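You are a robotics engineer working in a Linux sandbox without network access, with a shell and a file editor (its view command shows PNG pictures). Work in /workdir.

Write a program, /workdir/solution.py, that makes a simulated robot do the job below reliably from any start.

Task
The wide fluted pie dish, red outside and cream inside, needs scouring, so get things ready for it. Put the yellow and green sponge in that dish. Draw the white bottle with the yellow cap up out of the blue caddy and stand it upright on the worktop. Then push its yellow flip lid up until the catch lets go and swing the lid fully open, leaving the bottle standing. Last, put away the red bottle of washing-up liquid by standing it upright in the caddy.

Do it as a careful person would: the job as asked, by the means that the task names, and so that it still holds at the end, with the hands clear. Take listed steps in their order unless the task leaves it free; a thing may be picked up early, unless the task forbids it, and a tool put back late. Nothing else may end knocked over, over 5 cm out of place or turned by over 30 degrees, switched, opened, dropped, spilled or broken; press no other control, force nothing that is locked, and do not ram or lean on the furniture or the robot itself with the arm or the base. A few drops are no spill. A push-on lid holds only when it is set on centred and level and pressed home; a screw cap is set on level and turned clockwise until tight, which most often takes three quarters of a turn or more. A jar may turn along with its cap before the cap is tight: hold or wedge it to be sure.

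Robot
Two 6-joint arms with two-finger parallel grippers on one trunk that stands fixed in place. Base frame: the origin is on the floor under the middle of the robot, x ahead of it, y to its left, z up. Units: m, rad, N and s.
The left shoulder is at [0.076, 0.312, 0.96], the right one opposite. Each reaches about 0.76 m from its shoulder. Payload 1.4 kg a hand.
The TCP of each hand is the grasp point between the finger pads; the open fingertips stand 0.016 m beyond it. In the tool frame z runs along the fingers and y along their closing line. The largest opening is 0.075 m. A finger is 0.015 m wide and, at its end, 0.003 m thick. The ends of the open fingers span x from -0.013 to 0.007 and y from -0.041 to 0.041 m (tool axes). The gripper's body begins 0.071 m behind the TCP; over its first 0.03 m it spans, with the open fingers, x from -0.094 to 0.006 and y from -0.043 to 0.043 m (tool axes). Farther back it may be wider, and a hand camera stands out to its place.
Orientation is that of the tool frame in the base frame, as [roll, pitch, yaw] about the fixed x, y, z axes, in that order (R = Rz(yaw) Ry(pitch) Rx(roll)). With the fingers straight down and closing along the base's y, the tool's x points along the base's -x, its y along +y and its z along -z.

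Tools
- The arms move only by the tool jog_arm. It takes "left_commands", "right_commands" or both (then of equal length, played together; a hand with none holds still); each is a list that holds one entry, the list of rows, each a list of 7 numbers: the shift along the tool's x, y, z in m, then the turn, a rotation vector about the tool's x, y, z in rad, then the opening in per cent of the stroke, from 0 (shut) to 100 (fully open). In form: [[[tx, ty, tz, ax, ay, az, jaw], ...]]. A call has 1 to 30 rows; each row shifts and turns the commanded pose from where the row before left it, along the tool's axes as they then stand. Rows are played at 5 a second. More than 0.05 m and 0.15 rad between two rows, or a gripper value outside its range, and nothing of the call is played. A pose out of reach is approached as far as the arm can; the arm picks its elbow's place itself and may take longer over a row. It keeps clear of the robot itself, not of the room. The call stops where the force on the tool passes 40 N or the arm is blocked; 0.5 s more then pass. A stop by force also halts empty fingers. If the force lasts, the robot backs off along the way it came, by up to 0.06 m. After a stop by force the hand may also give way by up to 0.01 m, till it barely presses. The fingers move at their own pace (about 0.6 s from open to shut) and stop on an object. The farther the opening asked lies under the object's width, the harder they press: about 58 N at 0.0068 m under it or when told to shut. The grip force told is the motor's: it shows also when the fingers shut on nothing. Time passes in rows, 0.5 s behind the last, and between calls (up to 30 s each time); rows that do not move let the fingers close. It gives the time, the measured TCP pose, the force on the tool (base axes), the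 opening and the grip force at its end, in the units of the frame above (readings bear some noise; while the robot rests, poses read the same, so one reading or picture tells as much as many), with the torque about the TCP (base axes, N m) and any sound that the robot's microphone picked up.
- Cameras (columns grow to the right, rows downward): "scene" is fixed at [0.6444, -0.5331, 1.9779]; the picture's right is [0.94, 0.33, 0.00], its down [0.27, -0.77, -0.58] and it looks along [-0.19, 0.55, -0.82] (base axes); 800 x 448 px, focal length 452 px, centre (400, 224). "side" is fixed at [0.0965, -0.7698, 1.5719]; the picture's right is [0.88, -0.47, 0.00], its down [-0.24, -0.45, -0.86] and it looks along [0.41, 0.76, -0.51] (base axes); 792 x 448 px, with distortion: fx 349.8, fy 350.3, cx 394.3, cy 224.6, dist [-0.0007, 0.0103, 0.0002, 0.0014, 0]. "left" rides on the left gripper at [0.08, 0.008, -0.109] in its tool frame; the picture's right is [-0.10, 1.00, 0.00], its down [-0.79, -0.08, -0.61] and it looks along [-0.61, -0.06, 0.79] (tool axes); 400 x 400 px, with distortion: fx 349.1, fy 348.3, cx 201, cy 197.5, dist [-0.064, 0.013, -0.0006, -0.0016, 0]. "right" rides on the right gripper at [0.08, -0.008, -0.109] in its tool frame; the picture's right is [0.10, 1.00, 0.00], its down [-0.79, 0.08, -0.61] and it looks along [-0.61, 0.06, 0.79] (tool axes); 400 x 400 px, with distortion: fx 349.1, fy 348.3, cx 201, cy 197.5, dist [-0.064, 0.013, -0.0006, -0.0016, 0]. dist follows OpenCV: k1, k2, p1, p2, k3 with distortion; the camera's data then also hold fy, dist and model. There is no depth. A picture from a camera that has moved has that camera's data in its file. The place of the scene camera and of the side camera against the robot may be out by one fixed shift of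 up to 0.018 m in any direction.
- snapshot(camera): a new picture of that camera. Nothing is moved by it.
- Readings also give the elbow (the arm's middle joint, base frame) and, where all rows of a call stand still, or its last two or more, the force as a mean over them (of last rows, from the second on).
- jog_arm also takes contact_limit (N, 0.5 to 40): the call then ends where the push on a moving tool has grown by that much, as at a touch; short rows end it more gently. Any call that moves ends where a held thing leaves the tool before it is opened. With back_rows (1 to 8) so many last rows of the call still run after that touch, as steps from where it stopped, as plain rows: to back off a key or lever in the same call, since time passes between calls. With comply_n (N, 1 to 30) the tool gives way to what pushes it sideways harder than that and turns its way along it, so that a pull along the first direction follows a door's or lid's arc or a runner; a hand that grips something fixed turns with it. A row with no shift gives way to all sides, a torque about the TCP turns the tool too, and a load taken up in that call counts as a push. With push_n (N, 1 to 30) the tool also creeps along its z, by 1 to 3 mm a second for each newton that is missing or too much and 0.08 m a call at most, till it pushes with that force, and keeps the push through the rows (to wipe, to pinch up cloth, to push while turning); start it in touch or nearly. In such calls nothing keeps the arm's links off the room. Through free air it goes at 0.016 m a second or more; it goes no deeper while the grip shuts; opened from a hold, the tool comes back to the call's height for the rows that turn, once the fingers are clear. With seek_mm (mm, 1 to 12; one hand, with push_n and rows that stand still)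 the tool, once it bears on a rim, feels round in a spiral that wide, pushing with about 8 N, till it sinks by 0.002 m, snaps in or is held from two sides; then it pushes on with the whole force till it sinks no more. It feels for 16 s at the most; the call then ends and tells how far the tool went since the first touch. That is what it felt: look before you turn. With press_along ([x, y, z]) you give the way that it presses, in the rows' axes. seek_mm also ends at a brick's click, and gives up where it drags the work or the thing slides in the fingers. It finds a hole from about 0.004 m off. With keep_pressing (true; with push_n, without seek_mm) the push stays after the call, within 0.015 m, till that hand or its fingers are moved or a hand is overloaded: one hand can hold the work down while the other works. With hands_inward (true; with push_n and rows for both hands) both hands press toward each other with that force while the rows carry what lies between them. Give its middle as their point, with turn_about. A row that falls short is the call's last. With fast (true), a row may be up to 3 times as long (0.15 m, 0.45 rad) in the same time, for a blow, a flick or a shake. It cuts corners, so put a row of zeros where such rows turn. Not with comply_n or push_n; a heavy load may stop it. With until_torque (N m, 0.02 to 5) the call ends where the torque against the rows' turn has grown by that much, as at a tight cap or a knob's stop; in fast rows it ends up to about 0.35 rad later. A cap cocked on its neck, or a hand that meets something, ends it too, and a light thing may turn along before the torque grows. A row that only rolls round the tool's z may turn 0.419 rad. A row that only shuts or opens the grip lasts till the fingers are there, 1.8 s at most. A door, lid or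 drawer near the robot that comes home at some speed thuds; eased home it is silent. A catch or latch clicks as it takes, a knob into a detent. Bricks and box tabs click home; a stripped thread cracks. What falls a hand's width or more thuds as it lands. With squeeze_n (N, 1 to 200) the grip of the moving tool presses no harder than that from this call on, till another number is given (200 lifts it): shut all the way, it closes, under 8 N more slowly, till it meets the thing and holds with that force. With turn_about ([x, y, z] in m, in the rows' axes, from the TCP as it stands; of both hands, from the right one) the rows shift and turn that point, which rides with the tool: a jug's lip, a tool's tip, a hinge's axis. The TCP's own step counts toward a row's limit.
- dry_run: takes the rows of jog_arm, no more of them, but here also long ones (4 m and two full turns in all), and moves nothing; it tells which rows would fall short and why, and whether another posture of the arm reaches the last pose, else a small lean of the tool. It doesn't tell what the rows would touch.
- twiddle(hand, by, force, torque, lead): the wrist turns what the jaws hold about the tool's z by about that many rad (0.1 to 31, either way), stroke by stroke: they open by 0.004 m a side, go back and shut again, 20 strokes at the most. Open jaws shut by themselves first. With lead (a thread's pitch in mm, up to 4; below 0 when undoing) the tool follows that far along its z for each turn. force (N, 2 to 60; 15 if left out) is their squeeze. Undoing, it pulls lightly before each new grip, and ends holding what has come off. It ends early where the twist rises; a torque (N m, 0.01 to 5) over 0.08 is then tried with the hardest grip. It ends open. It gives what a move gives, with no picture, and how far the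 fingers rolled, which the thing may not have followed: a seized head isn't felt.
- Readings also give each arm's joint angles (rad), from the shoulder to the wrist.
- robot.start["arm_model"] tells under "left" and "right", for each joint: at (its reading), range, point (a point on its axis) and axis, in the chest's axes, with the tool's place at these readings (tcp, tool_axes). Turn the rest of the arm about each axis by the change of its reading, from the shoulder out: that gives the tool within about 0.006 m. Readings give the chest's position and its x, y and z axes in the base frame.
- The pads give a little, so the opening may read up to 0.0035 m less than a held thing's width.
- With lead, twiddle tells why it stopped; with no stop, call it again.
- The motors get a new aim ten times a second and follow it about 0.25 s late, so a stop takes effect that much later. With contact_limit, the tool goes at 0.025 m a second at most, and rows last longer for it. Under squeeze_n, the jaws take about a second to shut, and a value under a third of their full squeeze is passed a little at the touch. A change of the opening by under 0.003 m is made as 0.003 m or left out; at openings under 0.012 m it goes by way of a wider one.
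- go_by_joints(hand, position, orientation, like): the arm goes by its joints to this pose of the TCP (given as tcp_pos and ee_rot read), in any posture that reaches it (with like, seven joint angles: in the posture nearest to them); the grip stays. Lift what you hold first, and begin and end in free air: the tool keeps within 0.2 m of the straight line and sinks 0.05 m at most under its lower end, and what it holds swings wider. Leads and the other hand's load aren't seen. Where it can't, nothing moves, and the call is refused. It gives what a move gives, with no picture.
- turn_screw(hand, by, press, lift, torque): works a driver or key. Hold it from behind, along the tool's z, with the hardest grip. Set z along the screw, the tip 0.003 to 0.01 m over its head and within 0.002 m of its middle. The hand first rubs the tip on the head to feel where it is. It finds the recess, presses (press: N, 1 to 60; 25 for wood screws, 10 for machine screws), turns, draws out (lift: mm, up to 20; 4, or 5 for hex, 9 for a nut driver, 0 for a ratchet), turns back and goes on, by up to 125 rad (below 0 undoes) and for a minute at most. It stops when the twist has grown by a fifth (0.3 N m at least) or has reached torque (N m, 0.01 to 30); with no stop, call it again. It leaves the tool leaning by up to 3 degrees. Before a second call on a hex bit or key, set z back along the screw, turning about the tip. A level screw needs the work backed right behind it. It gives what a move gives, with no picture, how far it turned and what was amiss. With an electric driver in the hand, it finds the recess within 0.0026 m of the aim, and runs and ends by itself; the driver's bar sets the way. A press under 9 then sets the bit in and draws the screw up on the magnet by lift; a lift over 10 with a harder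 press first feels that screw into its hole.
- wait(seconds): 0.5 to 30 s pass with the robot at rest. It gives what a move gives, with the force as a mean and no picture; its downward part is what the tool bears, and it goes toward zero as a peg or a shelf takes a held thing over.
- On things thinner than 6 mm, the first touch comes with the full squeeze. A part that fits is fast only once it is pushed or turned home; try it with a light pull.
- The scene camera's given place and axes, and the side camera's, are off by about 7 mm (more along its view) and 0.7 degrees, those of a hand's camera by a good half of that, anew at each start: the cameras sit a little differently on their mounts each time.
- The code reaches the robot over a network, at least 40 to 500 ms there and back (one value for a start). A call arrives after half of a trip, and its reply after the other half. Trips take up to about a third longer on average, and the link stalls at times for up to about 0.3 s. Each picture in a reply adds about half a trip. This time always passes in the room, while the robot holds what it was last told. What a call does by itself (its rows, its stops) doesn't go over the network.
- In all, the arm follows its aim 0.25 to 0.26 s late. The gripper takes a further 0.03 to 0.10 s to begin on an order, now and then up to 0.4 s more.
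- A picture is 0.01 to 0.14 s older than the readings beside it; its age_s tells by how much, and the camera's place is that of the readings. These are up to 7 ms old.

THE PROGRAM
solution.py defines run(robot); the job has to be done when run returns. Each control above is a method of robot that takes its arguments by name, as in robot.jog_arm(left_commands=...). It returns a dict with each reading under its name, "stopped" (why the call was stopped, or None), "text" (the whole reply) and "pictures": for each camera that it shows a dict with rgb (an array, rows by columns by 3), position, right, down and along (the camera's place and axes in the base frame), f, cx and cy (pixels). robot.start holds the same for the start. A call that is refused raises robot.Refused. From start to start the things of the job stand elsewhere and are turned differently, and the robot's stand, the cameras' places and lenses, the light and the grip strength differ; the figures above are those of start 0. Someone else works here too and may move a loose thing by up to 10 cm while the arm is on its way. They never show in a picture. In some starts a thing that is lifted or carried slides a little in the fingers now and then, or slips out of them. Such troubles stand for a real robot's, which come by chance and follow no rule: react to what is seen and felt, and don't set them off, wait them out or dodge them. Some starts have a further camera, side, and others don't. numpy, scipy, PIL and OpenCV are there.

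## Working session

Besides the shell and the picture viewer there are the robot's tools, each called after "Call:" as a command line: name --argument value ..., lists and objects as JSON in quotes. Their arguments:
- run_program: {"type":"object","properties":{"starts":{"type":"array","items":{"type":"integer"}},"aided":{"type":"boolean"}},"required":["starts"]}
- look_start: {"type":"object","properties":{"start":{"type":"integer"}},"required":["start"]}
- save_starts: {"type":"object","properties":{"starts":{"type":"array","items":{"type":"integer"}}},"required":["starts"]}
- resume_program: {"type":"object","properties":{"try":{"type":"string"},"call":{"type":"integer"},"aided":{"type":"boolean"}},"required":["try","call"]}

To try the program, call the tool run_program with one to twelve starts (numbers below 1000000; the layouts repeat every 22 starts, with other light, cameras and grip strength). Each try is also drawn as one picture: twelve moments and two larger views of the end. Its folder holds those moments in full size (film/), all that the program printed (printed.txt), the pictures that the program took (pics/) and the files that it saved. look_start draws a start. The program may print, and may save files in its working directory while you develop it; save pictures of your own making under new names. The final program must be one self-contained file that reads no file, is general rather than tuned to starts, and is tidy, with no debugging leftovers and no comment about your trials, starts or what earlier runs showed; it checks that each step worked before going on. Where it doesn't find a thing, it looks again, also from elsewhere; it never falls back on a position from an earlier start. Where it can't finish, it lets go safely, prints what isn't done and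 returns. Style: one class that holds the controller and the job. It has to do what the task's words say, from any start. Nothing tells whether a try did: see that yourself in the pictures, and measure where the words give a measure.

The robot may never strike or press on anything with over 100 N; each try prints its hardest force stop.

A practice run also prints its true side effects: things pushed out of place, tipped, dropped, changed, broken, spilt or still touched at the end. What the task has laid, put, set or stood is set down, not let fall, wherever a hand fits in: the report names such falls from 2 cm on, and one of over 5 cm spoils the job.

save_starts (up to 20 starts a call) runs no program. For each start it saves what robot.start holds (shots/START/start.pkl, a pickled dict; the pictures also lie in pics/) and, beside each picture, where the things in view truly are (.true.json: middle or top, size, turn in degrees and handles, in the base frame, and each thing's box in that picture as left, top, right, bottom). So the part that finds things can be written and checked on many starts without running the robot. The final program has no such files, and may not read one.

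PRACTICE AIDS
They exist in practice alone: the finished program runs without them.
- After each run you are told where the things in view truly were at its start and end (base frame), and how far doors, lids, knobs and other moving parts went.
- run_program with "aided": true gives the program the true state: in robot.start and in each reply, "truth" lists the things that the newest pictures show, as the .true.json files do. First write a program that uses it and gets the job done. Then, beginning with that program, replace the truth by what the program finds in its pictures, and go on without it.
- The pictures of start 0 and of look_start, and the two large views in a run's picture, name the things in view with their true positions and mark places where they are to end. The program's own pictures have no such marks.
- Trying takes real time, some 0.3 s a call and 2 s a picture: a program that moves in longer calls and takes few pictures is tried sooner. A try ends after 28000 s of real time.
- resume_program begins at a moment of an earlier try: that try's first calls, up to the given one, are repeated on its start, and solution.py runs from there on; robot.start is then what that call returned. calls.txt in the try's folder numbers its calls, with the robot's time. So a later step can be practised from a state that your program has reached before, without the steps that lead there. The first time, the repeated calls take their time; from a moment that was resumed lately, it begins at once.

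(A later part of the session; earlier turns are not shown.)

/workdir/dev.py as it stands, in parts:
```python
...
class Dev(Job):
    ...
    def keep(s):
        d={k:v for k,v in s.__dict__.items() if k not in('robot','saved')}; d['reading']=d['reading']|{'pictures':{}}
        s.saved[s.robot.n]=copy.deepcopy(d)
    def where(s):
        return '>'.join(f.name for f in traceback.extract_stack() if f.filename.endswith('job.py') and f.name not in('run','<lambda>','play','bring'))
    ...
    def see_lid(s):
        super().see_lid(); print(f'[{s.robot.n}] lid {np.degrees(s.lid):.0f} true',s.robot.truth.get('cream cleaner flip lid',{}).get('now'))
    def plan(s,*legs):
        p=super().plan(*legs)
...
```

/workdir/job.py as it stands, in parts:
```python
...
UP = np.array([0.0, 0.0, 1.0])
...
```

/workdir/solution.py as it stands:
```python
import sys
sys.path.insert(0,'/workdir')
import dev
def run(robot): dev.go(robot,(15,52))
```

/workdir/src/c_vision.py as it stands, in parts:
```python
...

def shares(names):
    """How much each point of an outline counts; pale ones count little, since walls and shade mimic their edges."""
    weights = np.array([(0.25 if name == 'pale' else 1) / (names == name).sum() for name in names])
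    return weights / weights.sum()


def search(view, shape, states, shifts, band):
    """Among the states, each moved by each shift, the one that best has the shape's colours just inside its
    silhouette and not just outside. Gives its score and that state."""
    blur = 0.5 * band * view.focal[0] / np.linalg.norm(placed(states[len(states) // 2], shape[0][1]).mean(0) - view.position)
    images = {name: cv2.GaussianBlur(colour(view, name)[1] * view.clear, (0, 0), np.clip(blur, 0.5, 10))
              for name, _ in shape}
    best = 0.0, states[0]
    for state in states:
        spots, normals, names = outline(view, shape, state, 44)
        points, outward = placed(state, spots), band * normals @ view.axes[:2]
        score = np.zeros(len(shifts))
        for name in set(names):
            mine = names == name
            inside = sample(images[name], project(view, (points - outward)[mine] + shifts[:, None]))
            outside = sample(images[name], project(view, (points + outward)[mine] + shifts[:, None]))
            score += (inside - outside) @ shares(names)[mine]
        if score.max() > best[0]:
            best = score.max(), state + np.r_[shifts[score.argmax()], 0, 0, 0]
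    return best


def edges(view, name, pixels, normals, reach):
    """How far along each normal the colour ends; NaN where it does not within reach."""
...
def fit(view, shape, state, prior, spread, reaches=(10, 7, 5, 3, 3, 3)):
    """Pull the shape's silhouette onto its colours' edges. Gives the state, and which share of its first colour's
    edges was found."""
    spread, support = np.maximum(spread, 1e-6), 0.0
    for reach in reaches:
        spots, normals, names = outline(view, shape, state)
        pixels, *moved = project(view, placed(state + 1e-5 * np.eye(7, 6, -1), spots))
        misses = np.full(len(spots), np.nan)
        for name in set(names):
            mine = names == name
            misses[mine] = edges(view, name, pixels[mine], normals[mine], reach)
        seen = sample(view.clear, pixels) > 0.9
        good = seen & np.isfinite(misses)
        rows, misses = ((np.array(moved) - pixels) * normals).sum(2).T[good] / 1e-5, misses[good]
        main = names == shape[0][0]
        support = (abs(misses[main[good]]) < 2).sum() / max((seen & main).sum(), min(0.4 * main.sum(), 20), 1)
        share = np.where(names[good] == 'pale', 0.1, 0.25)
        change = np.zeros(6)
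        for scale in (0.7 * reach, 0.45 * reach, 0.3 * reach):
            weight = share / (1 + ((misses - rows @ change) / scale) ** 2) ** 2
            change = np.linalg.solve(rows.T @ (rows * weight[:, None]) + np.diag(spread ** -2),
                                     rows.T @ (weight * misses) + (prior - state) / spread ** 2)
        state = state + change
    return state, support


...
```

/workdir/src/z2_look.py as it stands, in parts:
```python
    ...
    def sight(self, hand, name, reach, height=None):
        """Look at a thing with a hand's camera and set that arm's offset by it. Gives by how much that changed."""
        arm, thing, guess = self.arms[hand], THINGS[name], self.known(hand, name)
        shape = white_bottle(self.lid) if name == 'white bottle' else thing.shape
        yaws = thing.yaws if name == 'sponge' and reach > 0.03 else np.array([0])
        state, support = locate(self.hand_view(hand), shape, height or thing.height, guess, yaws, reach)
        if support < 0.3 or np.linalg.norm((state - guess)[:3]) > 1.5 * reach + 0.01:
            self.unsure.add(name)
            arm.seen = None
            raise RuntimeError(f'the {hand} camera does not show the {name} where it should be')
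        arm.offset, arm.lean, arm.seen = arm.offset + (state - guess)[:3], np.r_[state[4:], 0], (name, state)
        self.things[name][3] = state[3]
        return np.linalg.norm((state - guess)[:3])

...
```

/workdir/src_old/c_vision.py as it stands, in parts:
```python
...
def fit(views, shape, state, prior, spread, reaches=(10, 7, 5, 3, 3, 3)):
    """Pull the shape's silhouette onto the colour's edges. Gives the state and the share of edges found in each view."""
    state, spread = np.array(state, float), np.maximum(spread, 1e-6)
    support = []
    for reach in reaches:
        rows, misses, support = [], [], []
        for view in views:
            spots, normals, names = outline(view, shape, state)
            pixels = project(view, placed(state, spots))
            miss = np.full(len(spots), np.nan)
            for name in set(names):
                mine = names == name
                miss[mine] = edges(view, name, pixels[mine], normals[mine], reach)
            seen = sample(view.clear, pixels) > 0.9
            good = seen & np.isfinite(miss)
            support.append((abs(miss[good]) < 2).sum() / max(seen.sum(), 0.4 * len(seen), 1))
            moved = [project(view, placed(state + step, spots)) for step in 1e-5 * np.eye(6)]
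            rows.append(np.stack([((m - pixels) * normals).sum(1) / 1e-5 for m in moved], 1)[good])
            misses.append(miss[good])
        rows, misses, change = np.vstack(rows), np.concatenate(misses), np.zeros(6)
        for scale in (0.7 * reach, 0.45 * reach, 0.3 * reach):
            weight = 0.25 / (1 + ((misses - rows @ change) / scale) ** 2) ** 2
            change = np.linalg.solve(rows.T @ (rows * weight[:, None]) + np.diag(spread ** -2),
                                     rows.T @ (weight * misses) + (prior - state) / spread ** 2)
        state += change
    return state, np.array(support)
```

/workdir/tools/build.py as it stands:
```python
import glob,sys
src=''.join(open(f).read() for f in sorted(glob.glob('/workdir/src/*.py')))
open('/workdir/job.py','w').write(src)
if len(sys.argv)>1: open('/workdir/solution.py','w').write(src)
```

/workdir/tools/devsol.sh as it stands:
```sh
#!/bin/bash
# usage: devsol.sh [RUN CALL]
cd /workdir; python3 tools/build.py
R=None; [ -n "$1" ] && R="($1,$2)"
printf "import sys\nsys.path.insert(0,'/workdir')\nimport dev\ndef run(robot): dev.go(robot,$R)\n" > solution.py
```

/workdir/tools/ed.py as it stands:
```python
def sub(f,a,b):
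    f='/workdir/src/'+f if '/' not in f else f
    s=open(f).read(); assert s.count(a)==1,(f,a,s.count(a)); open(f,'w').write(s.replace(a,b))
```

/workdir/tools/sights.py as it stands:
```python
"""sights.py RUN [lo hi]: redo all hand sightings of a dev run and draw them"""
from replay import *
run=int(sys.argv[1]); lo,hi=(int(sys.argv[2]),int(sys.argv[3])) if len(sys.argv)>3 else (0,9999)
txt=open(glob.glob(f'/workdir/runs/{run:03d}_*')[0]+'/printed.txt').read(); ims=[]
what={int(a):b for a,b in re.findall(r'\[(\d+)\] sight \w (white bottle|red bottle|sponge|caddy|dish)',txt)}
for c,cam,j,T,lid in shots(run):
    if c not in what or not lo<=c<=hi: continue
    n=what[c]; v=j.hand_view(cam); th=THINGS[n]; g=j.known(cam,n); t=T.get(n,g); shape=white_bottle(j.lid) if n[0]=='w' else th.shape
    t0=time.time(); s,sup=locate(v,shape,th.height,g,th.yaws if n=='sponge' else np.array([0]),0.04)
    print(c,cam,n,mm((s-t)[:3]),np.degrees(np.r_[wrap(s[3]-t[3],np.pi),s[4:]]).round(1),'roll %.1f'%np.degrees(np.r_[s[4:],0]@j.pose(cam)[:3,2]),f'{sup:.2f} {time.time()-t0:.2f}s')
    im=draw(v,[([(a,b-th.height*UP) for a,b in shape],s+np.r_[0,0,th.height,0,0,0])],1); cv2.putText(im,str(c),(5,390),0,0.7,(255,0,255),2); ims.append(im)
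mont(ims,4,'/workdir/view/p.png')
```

View /workdir/view/p.png

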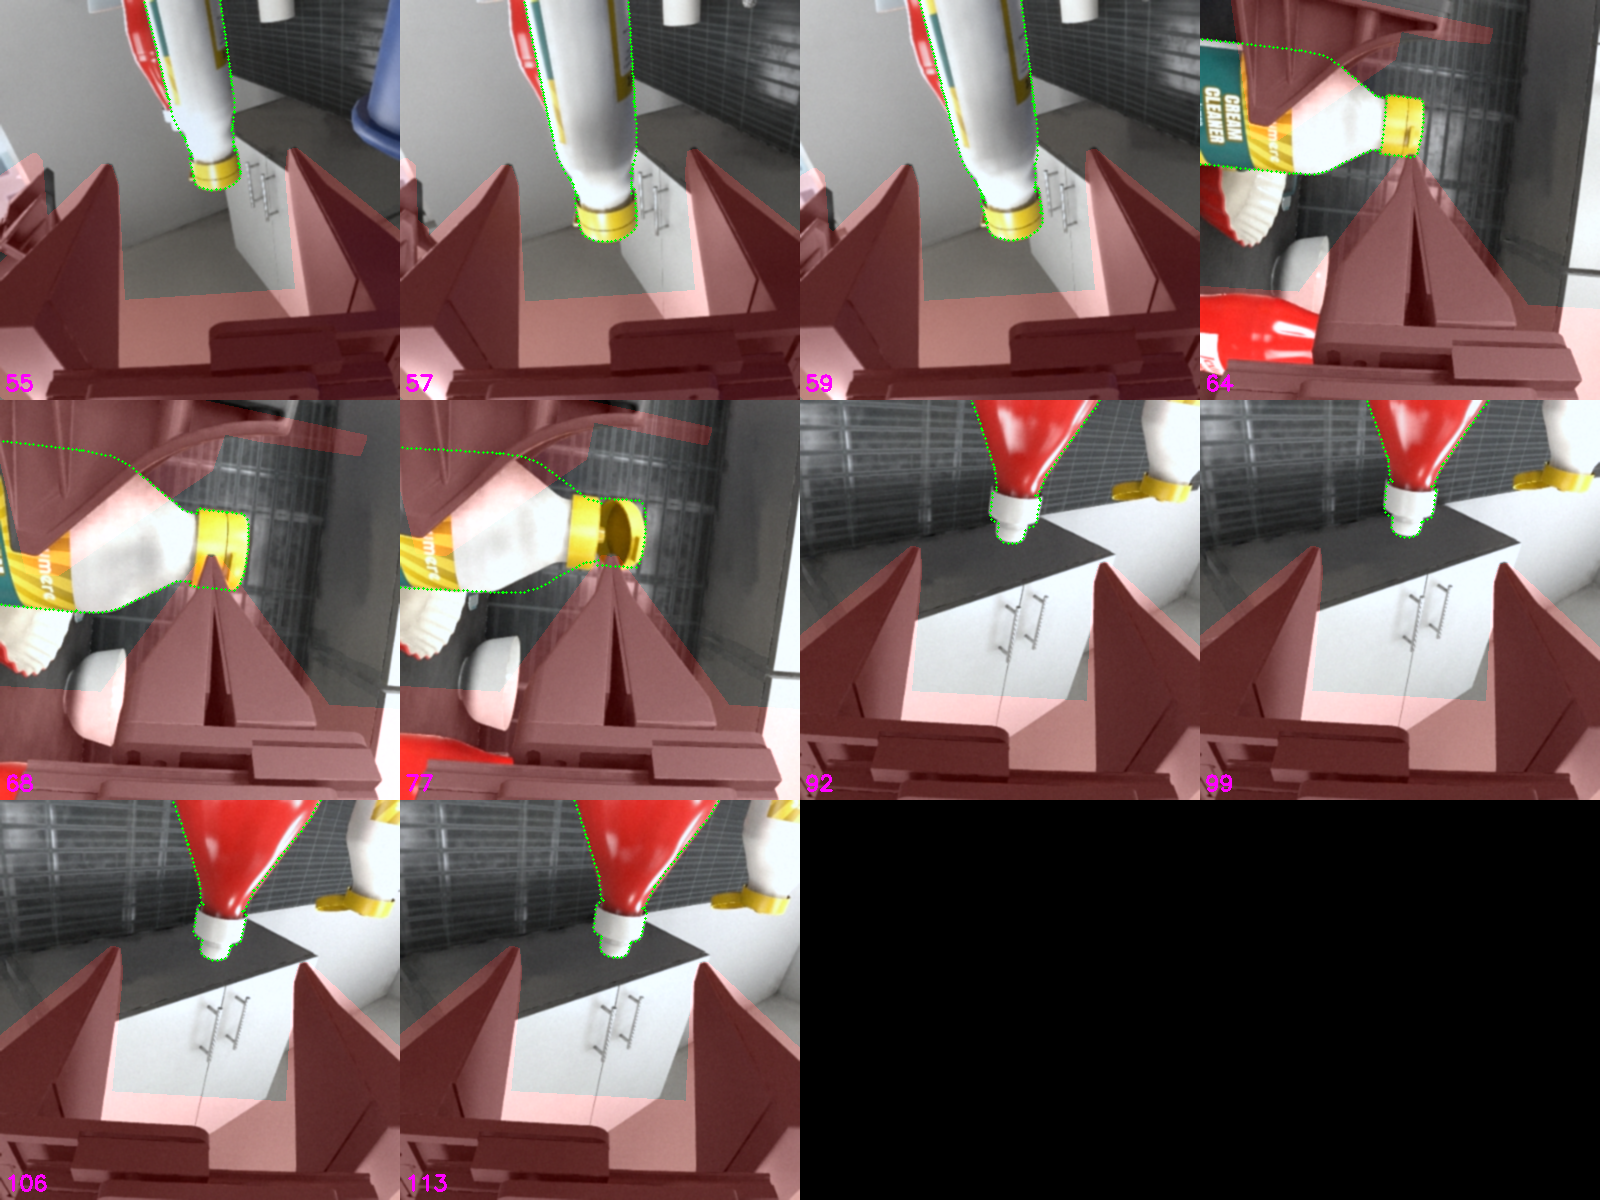

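```bash
cd /workdir; python3 - <<'E'
import sys; sys.path.insert(0,'tools')
from ed import sub
f='c_vision.py'
sub(f,'''        share = np.where(names[good] == 'pale', 0.1, 0.25)
''','')
sub(f,"weight = share / (1","weight = 0.25 / (1")
f='z2_look.py'
sub(f,"shape, height or thing.height, guess, yaws, reach)\n","shape, thing.height, guess, yaws, reach)\n        lean = np.r_[state[4:], 0]\n        state[:3] += np.cross(lean, UP) * ((height or thing.height) - thing.height)\n")
sub(f,"np.r_[state[4:], 0], (name, state)","lean, (name, state)")
sub('/workdir/dev.py',"true',s.robot.truth.get('cream cleaner flip lid',{}).get('now'))\n","true',s.robot.truth.get('cream cleaner flip lid',{}).get('now')); s.keep()\n")
E
python3 tools/build.py; python3 tools/sights.py 17; python3 tools/sights.py 16 0 125;  python3 tools/sights.py 15 0 66
```

```text
55 left white bottle (12,3,-10) [ 0.3 -0.4  5.8] roll -5.5 0.81 0.47s
57 left white bottle (11,4,-9) [-0.  -0.8  5.6] roll -5.5 0.85 0.53s
59 left white bottle (11,6,-11) [-0.6 -1.5  5.4] roll -5.6 0.84 0.51s
64 right white bottle (9,1,-2) [1.2 0.1 0.5] roll 0.4 0.97 0.44s
68 right white bottle (6,1,-1) [-2.   1.   2.6] roll 2.2 1.00 0.53s
77 right white bottle (13,2,14) [-3.1 -0.6  0.4] roll -0.3 0.67 0.52s
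92 right red bottle (4,0,-4) [-0.5  0.2  2.5] roll 1.7 0.86 0.82s
99 right red bottle (5,1,-4) [-1.3  0.1  2.7] roll 1.8 0.79 0.81s
106 right red bottle (3,-1,-6) [-1.1  1.4  1. ] roll 1.7 0.61 0.76s
113 right red bottle (3,-2,-6) [-1.   1.4  1.1] roll 1.7 0.65 0.75s
55 left white bottle (20,-17,2) [-2.  -5.2  5.8] roll -7.0 0.78 0.42s
58 left white bottle (11,6,-8) [0.1 0.  5.8] roll -5.1 0.82 0.51s
63 left white bottle (13,8,-10) [ 1.  -0.7  5.5] roll -5.2 0.84 0.50s
68 right white bottle (6,-1,-2) [-0.8  1.3  1.8] roll 1.9 0.96 0.47s
74 right white bottle (16,-4,1) [-2.2  0.1 -0. ] roll 0.1 0.59 0.54s
83 left white bottle (11,4,-9) [1.7 0.5 5.8] roll -4.9 0.74 0.45s
86 left white bottle (11,3,-7) [1.9 0.2 5.8] roll -5.0 0.86 0.52s
91 right white bottle (4,-1,-2) [0.7 1.4 2.3] roll 2.3 0.96 0.50s
95 right white bottle (19,-15,0) [3.3 6.3 0.1] roll 5.8 0.43 0.56s
104 left white bottle (7,9,-12) [ 1.1 -2.6  4.4] roll -4.9 0.69 0.46s
107 left white bottle (12,5,-8) [ 3.  -0.9  5.2] roll -4.9 0.76 0.50s
112 left white bottle (13,6,-8) [ 3.7 -0.9  5.2] roll -4.9 0.84 0.51s
117 right white bottle (4,-1,-2) [3.1 1.4 2.4] roll 2.3 0.96 0.48s
121 right white bottle (6,-8,-1) [ 5.2  5.  -0.7] roll 4.2 0.41 0.54s
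7 right red bottle (-1,-1,-3) [-0.3  1.2 -0.4] roll 0.8 0.91 0.53s
11 right sponge (-2,2,-5) [-1.2 -0.9  1. ] roll 0.4 0.94 0.49s
14 right sponge (-1,1,-4) [-1.3 -0.   0.8] roll 0.4 0.96 0.59s
36 left white bottle (3,2,-11) [-0.2 -4.   2.4] roll -4.4 1.00 0.57s
38 left white bottle (5,4,-9) [-0.7 -4.   2.2] roll -4.4 0.91 0.74s
55 left white bottle (11,5,-10) [0.8 0.  5.8] roll -5.1 0.73 0.47s
58 left white bottle (10,4,-15) [0.  0.1 5.6] roll -5.0 0.55 0.57s
65 left white bottle (11,7,-10) [-0.1  0.1  6. ] roll -5.3 0.81 0.45s
```

```bash
cd /workdir; python3 - <<'E'
import sys; sys.path.insert(0,'tools')
from ed import sub
f='c_vision.py'
sub(f,"weight = 0.25 / (1","weight = share / (1")
sub(f,"        change = np.zeros(6)\n","        share, change = 0.25 * good.sum() * shares(names[good], 0.8), np.zeros(6)\n")
sub(f,'''def shares(names):
    """How much each point of an outline counts; pale ones count little, since walls and shade mimic their edges."""
    weights = np.array([(0.25 if name == 'pale' else 1) / (names == name).sum() for name in names])
    return weights / weights.sum()
''','''def shares(names, pale):
    """How much each point of an outline counts: each colour alike, but pale less, as walls and shade mimic its edges."""
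    weights = np.array([(pale if name == 'pale' else 1) / max((names == name).sum(), 10) for name in names])
    return weights / weights.sum()
''')
sub(f,"shares(names)[mine]","shares(names, 0.25)[mine]")
E
python3 tools/build.py; python3 tools/sights.py 17; python3 tools/sights.py 16 0 125;  python3 tools/sights.py 15 0 66
```

```text
55 left white bottle (13,-0,-8) [1.6 0.4 6.1] roll -5.4 0.84 0.50s
57 left white bottle (11,3,-8) [-0.2 -0.1  5.8] roll -5.4 0.87 0.60s
59 left white bottle (12,4,-8) [ 0.1 -0.3  5.7] roll -5.4 0.87 0.57s
64 right white bottle (5,0,-3) [-2.6  1.   2.6] roll 2.3 1.00 0.46s
68 right white bottle (6,1,-1) [-2.2  1.   2.8] roll 2.4 1.00 0.53s
77 right white bottle (21,4,15) [-4.4 -1.6  0.8] roll -0.9 0.71 0.52s
92 right red bottle (5,1,-4) [-1.5  0.4  2.4] roll 1.8 0.88 0.88s
99 right red bottle (6,2,-3) [-1.   0.1  2.7] roll 1.8 0.80 0.85s
106 right red bottle (4,-1,-5) [-1.3  1.4  1. ] roll 1.7 0.64 0.80s
113 right red bottle (4,-1,-5) [-1.   1.4  1.1] roll 1.8 0.65 0.70s
55 left white bottle (18,-9,-2) [ 1.1 -2.5  6.4] roll -6.6 0.85 0.45s
58 left white bottle (12,3,-6) [1.1 0.9 6. ] roll -4.9 0.87 0.52s
63 left white bottle (14,5,-8) [1.1 0.4 5.8] roll -5.0 0.84 0.53s
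68 right white bottle (5,-1,-2) [-0.4  1.2  1.8] roll 1.8 1.00 0.52s
74 right white bottle (5,-1,-1) [-1.9  0.6  0.5] roll 0.7 0.65 0.57s
83 left white bottle (12,2,-7) [2.6 0.6 5.9] roll -4.9 0.77 0.45s
86 left white bottle (12,3,-6) [2.2 0.4 5.9] roll -5.0 0.86 0.51s
91 right white bottle (4,-1,-2) [0.7 1.4 1.7] roll 2.0 0.96 0.50s
95 right white bottle (10,-16,1) [-1.6 -3.6  0.3] roll -3.1 0.26 0.56s
104 left white bottle (10,5,-9) [ 2.4 -0.8  5.3] roll -4.9 0.73 0.45s
107 left white bottle (13,4,-7) [ 3.1 -0.4  5.4] roll -4.9 0.79 0.51s
112 left white bottle (14,5,-7) [ 3.9 -0.5  5.4] roll -4.8 0.84 0.52s
117 right white bottle (4,-1,-2) [3.1 1.4 2.4] roll 2.3 0.95 0.51s
121 right white bottle (11,-3,0) [2.2 0.8 0.9] roll 1.1 0.55 0.55s
7 right red bottle (-1,-1,-4) [-0.3  1.2 -0.3] roll 0.8 0.89 0.52s
11 right sponge (-2,2,-5) [-1.2 -0.9  1. ] roll 0.4 0.94 0.51s
14 right sponge (-1,1,-4) [-1.3 -0.   0.8] roll 0.4 0.96 0.61s
36 left white bottle (3,2,-11) [-0.2 -4.   2.4] roll -4.4 1.00 0.58s
38 left white bottle (5,4,-9) [ 0.3 -3.9  2.8] roll -4.5 0.91 0.78s
55 left white bottle (13,2,-8) [1.9 1.2 6.2] roll -5.0 0.81 0.46s
58 left white bottle (10,4,-16) [0.3 0.2 5.6] roll -5.0 0.66 0.55s
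65 left white bottle (13,-2,-4) [-0.  -0.2  5.1] roll -4.7 0.83 0.46s
```

```bash
cd /workdir; tools/devsol.sh
```

```text
(no output)
```

Call:
run_program --starts '[1,2]' --aided true

```text
start 1: the program ran to its end; ended at 363 s after 196 calls; force stops 0; side effects: none; picture: runs/018_start1/film.png
truly, at the start (base frame, m): sponge middle [0.412, -0.03, 0.939]; pie dish middle [0.653, -0.165, 0.945], turned -88.0 degrees; cream cleaner middle [0.541, 0.198, 1.03], turned -90.0 degrees; main worktop top [0.74, -0.06, 0.923], turned -90.0 degrees; cream cleaner flip lid middle [0.541, 0.198, 1.137], turned to -0.0 degrees (shut 0.0, open 150.0); washing-up liquid middle [0.421, -0.188, 1.035], turned -99.0 degrees; carry caddy middle [0.6, 0.288, 1.028], turned -90.0 degrees; grey-blue bowl middle [0.55, -0.502, 0.965], turned -90.0 degrees; cutlery drawer middle [0.575, 0.499, 0.718], slid to 0.0 (shut 0.0, open 0.42)
truly, at the end (base frame, m): sponge middle [0.657, -0.206, 0.946]; pie dish middle [0.653, -0.165, 0.945], turned -88.0 degrees; cream cleaner middle [0.432, 0.015, 1.026], turned -62.0 degrees; main worktop top [0.74, -0.06, 0.923], turned -90.0 degrees; cream cleaner flip lid middle [0.467, 0.033, 1.137], turned to 149.5 degrees (shut 0.0, open 150.0); washing-up liquid middle [0.533, 0.385, 1.039], turned -73.0 degrees; carry caddy middle [0.6, 0.288, 1.028], turned -90.0 degrees; grey-blue bowl middle [0.55, -0.502, 0.965], turned -90.0 degrees
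truly, parts that move: cream cleaner flip lid turns from 0 (shut) to 150 (open) degrees: -0 at the start, -0 to 149.5 on the way, 149.5 at the end; cutlery drawer slides from 0 (shut) to 420 (open) mm: 0 at the start, 0 to 0 on the way, 0 at the end; front lid clip turns from 0 (shut) to 90 (open) degrees: 0 at the start, 0 to 0 on the way, 0 at the end; right lid clip turns from 0 (shut) to 90 (open) degrees: 0 at the start, 0 to 0 on the way, 0 at the end; back lid clip turns from 0 (shut) to 90 (open) degrees: 0 at the start, 0 to 0 on the way, 0 at the end; left lid clip turns from 0 (shut) to 90 (open) degrees: 0 at the start, 0 to 0 on the way, 0 at the end
11) vs true (-0,1,11) -2
[181] 333.3 L pick_up>close_in>line p=(422,-188,1128) hp=-28,10 e=(0,-0,-2) 0.3d aim=(0,-3,-2) w=0.0 gap=74.5
[182] 334.9 L jaws (0, 200) gap=29.7 force=55.8 e=(0,-0,-2)
[183] 336.9 L pick_up>line p=(423,-187,1148) hp=-28,11 e=(2,1,-6) 0.7d aim=(-0,-3,58) w=0.0 gap=29.7
[184] 338.2 L pick_up>line p=(422,-188,1176) hp=-28,10 e=(1,-1,2) 0.4d aim=(-3,-1,51) w=4.8 gap=29.7
[185] survey [] unsure ['red bottle'] w(0.438,0.038,0.923,-59)(6,23) r(0.435,-0.173,0.970,-101)(12,16) c(0.611,0.309,0.923,-90)(11,21) d(0.670,-0.143,0.923,-90)(17,22) s(0.669,-0.185,0.931,35)(12,21)
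      TRUE d(0.653,-0.165,0.923,-88) c(0.600,0.288,0.923,-90) w(0.432,0.015,0.923,-62) r(0.423,-0.189,0.970,-99) s(0.657,-0.206,0.930,-152) tilts [] lid 149.5
  replan (('red bottle', 'left', 'caddy'),) [-2.094  0.035  0.     0.    -0.099 -0.063  0.001  0.    -0.083] margin 34 cost 0.31
[186] 345.1 L set_down>travel>swing p=(535,396,1280) hp=-4,11 e=(-0,4,-4) 1.5d aim=(1,-6,50) w=4.9 gap=29.2
[187] survey [] unsure ['red bottle'] w(0.438,0.038,0.923,-59)(6,23) r(0.545,0.417,1.073,-101)(19,21) c(0.611,0.309,0.923,-90)(11,21) d(0.670,-0.143,0.923,-90)(17,22) s(0.669,-0.185,0.931,35)(12,21)
      TRUE d(0.653,-0.165,0.923,-88) c(0.600,0.288,0.923,-90) w(0.432,0.015,0.923,-62) r(0.526,0.396,1.075,-72) s(0.657,-0.206,0.930,-152) tilts [('washi', 2)] lid 149.5
[188] 346.9 L set_down>settle p=(537,392,1283) hp=-5,10 e=(2,0,-1) 1.0d aim=(-1,-7,53) w=4.8 gap=29.2
[189] 348.9 L set_down>line p=(538,394,1229) hp=-5,11 e=(3,2,-5) 0.4d aim=(-4,-8,61) w=4.8 gap=29.2
[190] 351.4 L set_down>line p=(536,392,1156) hp=-5,11 e=(1,0,-3) 0.3d aim=(2,-6,60) w=4.8 gap=29.2
[191] 353.8 L set_down>line p=(538,392,1131) hp=-5,8 e=(3,1,12) 2.7d aim=(3,-6,19) w=4.8 gap=29.2
[192] 355.4 L set_down>line p=(537,393,1130) hp=-5,9 e=(1,1,-1) 0.9d aim=(-0,-5,7) w=4.8 gap=29.2
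[193] 357.4 L jaws (0.075,) gap=74.5 force=0.0 e=(1,1,-1)
[194] 359.8 L set_down>let_go>line p=(446,399,1149) hp=-5,10 e=(-1,-0,2) 0.6d aim=(1,-3,0) w=0.0 gap=74.5
[195] 362.4 L set_down>let_go>park>travel>swing p=(280,299,1182) hp=-0,30 e=(-0,-1,2) 0.3d aim=(1,-1,1) w=0.0 gap=74.5
[196] survey  unsure [] w(0.438,0.038,0.923,-59)(6,23) r(0.542,0.404,0.927,-75)(9,19) c(0.611,0.309,0.923,-90)(11,21) d(0.670,-0.143,0.923,-90)(17,22) s(0.668,-0.185,0.931,34)(11,21)
      TRUE d(0.653,-0.165,0.923,-88) c(0.600,0.288,0.923,-90) w(0.432,0.015,0.923,-62) r(0.533,0.385,0.927,-73) s(0.657,-0.206,0.930,-152) tilts [] lid 149.5
The job is done.

start 2: the program ran to its end; ended at 269 s after 124 calls; force stops 0; side effects: none; picture: runs/018_start2/film.png
truly, at the start (base frame, m): sponge middle [0.43, -0.088, 0.939]; pie dish middle [0.673, -0.19, 0.945], turned -123.0 degrees; cream cleaner middle [0.541, 0.098, 1.03], turned -90.0 degrees; main worktop top [0.74, -0.16, 0.923], turned -90.0 degrees; cream cleaner flip lid middle [0.541, 0.098, 1.137], turned to -0.0 degrees (shut 0.0, open 150.0); washing-up liquid middle [0.418, -0.248, 1.035], turned -22.0 degrees; carry caddy middle [0.6, 0.188, 1.028], turned -90.0 degrees; cutlery drawer middle [0.575, 0.399, 0.718], slid to 0.0 (shut 0.0, open 0.42); grey-blue bowl middle [0.55, -0.602, 0.965], turned -90.0 degrees
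truly, at the end (base frame, m): sponge middle [0.67, -0.186, 0.946]; pie dish middle [0.673, -0.19, 0.945], turned -123.0 degrees; cream cleaner middle [0.443, -0.125, 1.026], turned -67.0 degrees; main worktop top [0.74, -0.16, 0.923], turned -90.0 degrees; cream cleaner flip lid middle [0.479, -0.109, 1.137], turned to 150.0 degrees (shut 0.0, open 150.0); washing-up liquid middle [0.538, 0.104, 1.039], turned -28.0 degrees; carry caddy middle [0.6, 0.188, 1.028], turned -90.0 degrees
truly, parts that move: cream cleaner flip lid turns from 0 (shut) to 150 (open) degrees: -0 at the start, -0 to 150 on the way, 150 at the end; cutlery drawer slides from 0 (shut) to 420 (open) mm: 0 at the start, 0 to 0 on the way, 0 at the end; kitchen scale tare button slides from 0 (shut) to 2 (open) mm: -0 at the start, -0 to -0 on the way, -0 at the end; front lid clip turns from 0 (shut) to 90 (open) degrees: 0 at the start, 0 to 0 on the way, 0 at the end; right lid clip turns from 0 (shut) to 90 (open) degrees: 0 at the start, 0 to 0 on the way, 0 at the end; left lid clip turns from 0 (shut) to 90 (open) degrees: 0 at the start, 0 to 0 on the way, 0 at the end; back lid clip turns from 0 (shut) to 90 (open) degrees: 0 at the start, 0 to 0 on the way, 0 at the end
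 3
[109] 235.3 R pick_up>close_in>line p=(508,-292,1111) hp=14,10 e=(-1,1,-0) 0.1d aim=(3,-0,4) w=0.0 gap=75.0
[110] 237.1 R jaws (0, 200) gap=29.9 force=56.1 e=(-1,1,1)
[111] 239.2 R pick_up>line p=(507,-294,1131) hp=14,11 e=(-2,-0,-6) 1.0d aim=(3,-1,62) w=0.0 gap=29.9
[112] 240.8 R pick_up>line p=(509,-292,1159) hp=14,9 e=(0,1,3) 1.0d aim=(3,1,54) w=5.1 gap=29.9
[113] survey [] unsure ['red bottle'] w(0.444,-0.172,0.923,-66)(1,-47) r(0.511,-0.361,0.971,-32)(6,-67) c(0.603,0.151,0.923,-88)(3,-37) d(0.688,-0.248,0.923,-90)(15,-58) s(0.677,-0.237,0.931,175)(7,-51)
      TRUE d(0.673,-0.190,0.923,-123) c(0.600,0.188,0.923,-90) w(0.443,-0.125,0.923,-67) r(0.505,-0.294,0.968,-35) s(0.670,-0.186,0.930,174) tilts [('washi', 1)] lid 150.0
  replan (('red bottle', 'right', 'caddy'),) [-2.074  0.242  0.     0.     0.117 -0.063  0.168  0.     0.348] margin 20 cost 0.77
[114] 247.7 R set_down>travel>swing p=(511,92,1275) hp=20,-1 e=(-4,3,4) 1.2d aim=(-6,-13,63) w=4.9 gap=29.9
[115] survey [] unsure ['red bottle'] w(0.444,-0.172,0.923,-66)(1,-47) r(0.541,0.040,1.089,-32)(27,-63) c(0.603,0.151,0.923,-88)(3,-37) d(0.688,-0.248,0.923,-90)(15,-58) s(0.677,-0.237,0.931,175)(7,-51)
      TRUE d(0.673,-0.190,0.923,-123) c(0.600,0.188,0.923,-90) w(0.443,-0.125,0.923,-67) r(0.514,0.103,1.076,-29) s(0.670,-0.186,0.930,174) tilts [('washi', 10)] lid 150.0
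[116] 249.7 R set_down>settle p=(515,89,1274) hp=20,-0 e=(-0,0,3) 0.5d aim=(-6,-12,58) w=4.9 gap=29.9
[117] 252.1 R set_down>line p=(527,94,1210) hp=20,4 e=(1,2,-9) 0.9d aim=(-6,-12,72) w=4.9 gap=29.9
[118] 255.1 R set_down>line p=(541,96,1143) hp=20,8 e=(-0,-2,1) 0.3d aim=(3,-1,52) w=4.9 gap=29.9
[119] 257.8 R set_down>line p=(546,99,1120) hp=20,7 e=(-0,-1,20) 2.6d aim=(5,0,10) w=4.9 gap=29.9
[120] 259.8 R set_down>line p=(547,100,1120) hp=20,10 e=(1,-0,-0) 0.4d aim=(2,-2,1) w=4.9 gap=29.9
[121] 262.0 R jaws (0.075,) gap=75.0 force=0.1 e=(0,0,-0)
[122] 264.3 R set_down>let_go>line p=(466,68,1132) hp=20,10 e=(3,-1,-4) 0.5d aim=(-4,-1,6) w=0.0 gap=75.0
[123] 268.9 R set_down>let_go>park>travel>swing p=(280,-300,1181) hp=-0,29 e=(-0,-1,1) 1.0d aim=(-3,-1,-3) w=0.0 gap=75.0
[124] survey  unsure [] w(0.444,-0.172,0.923,-66)(1,-47) r(0.539,0.057,0.927,27)(1,-47) c(0.604,0.151,0.923,-88)(4,-37) d(0.688,-0.248,0.923,-90)(15,-58) s(0.677,-0.237,0.931,174)(7,-51)
      TRUE d(0.673,-0.190,0.923,-123) c(0.600,0.188,0.923,-90) w(0.443,-0.125,0.923,-67) r(0.538,0.104,0.927,-28) s(0.670,-0.186,0.930,174) tilts [] lid 150.0
The job is done.
```

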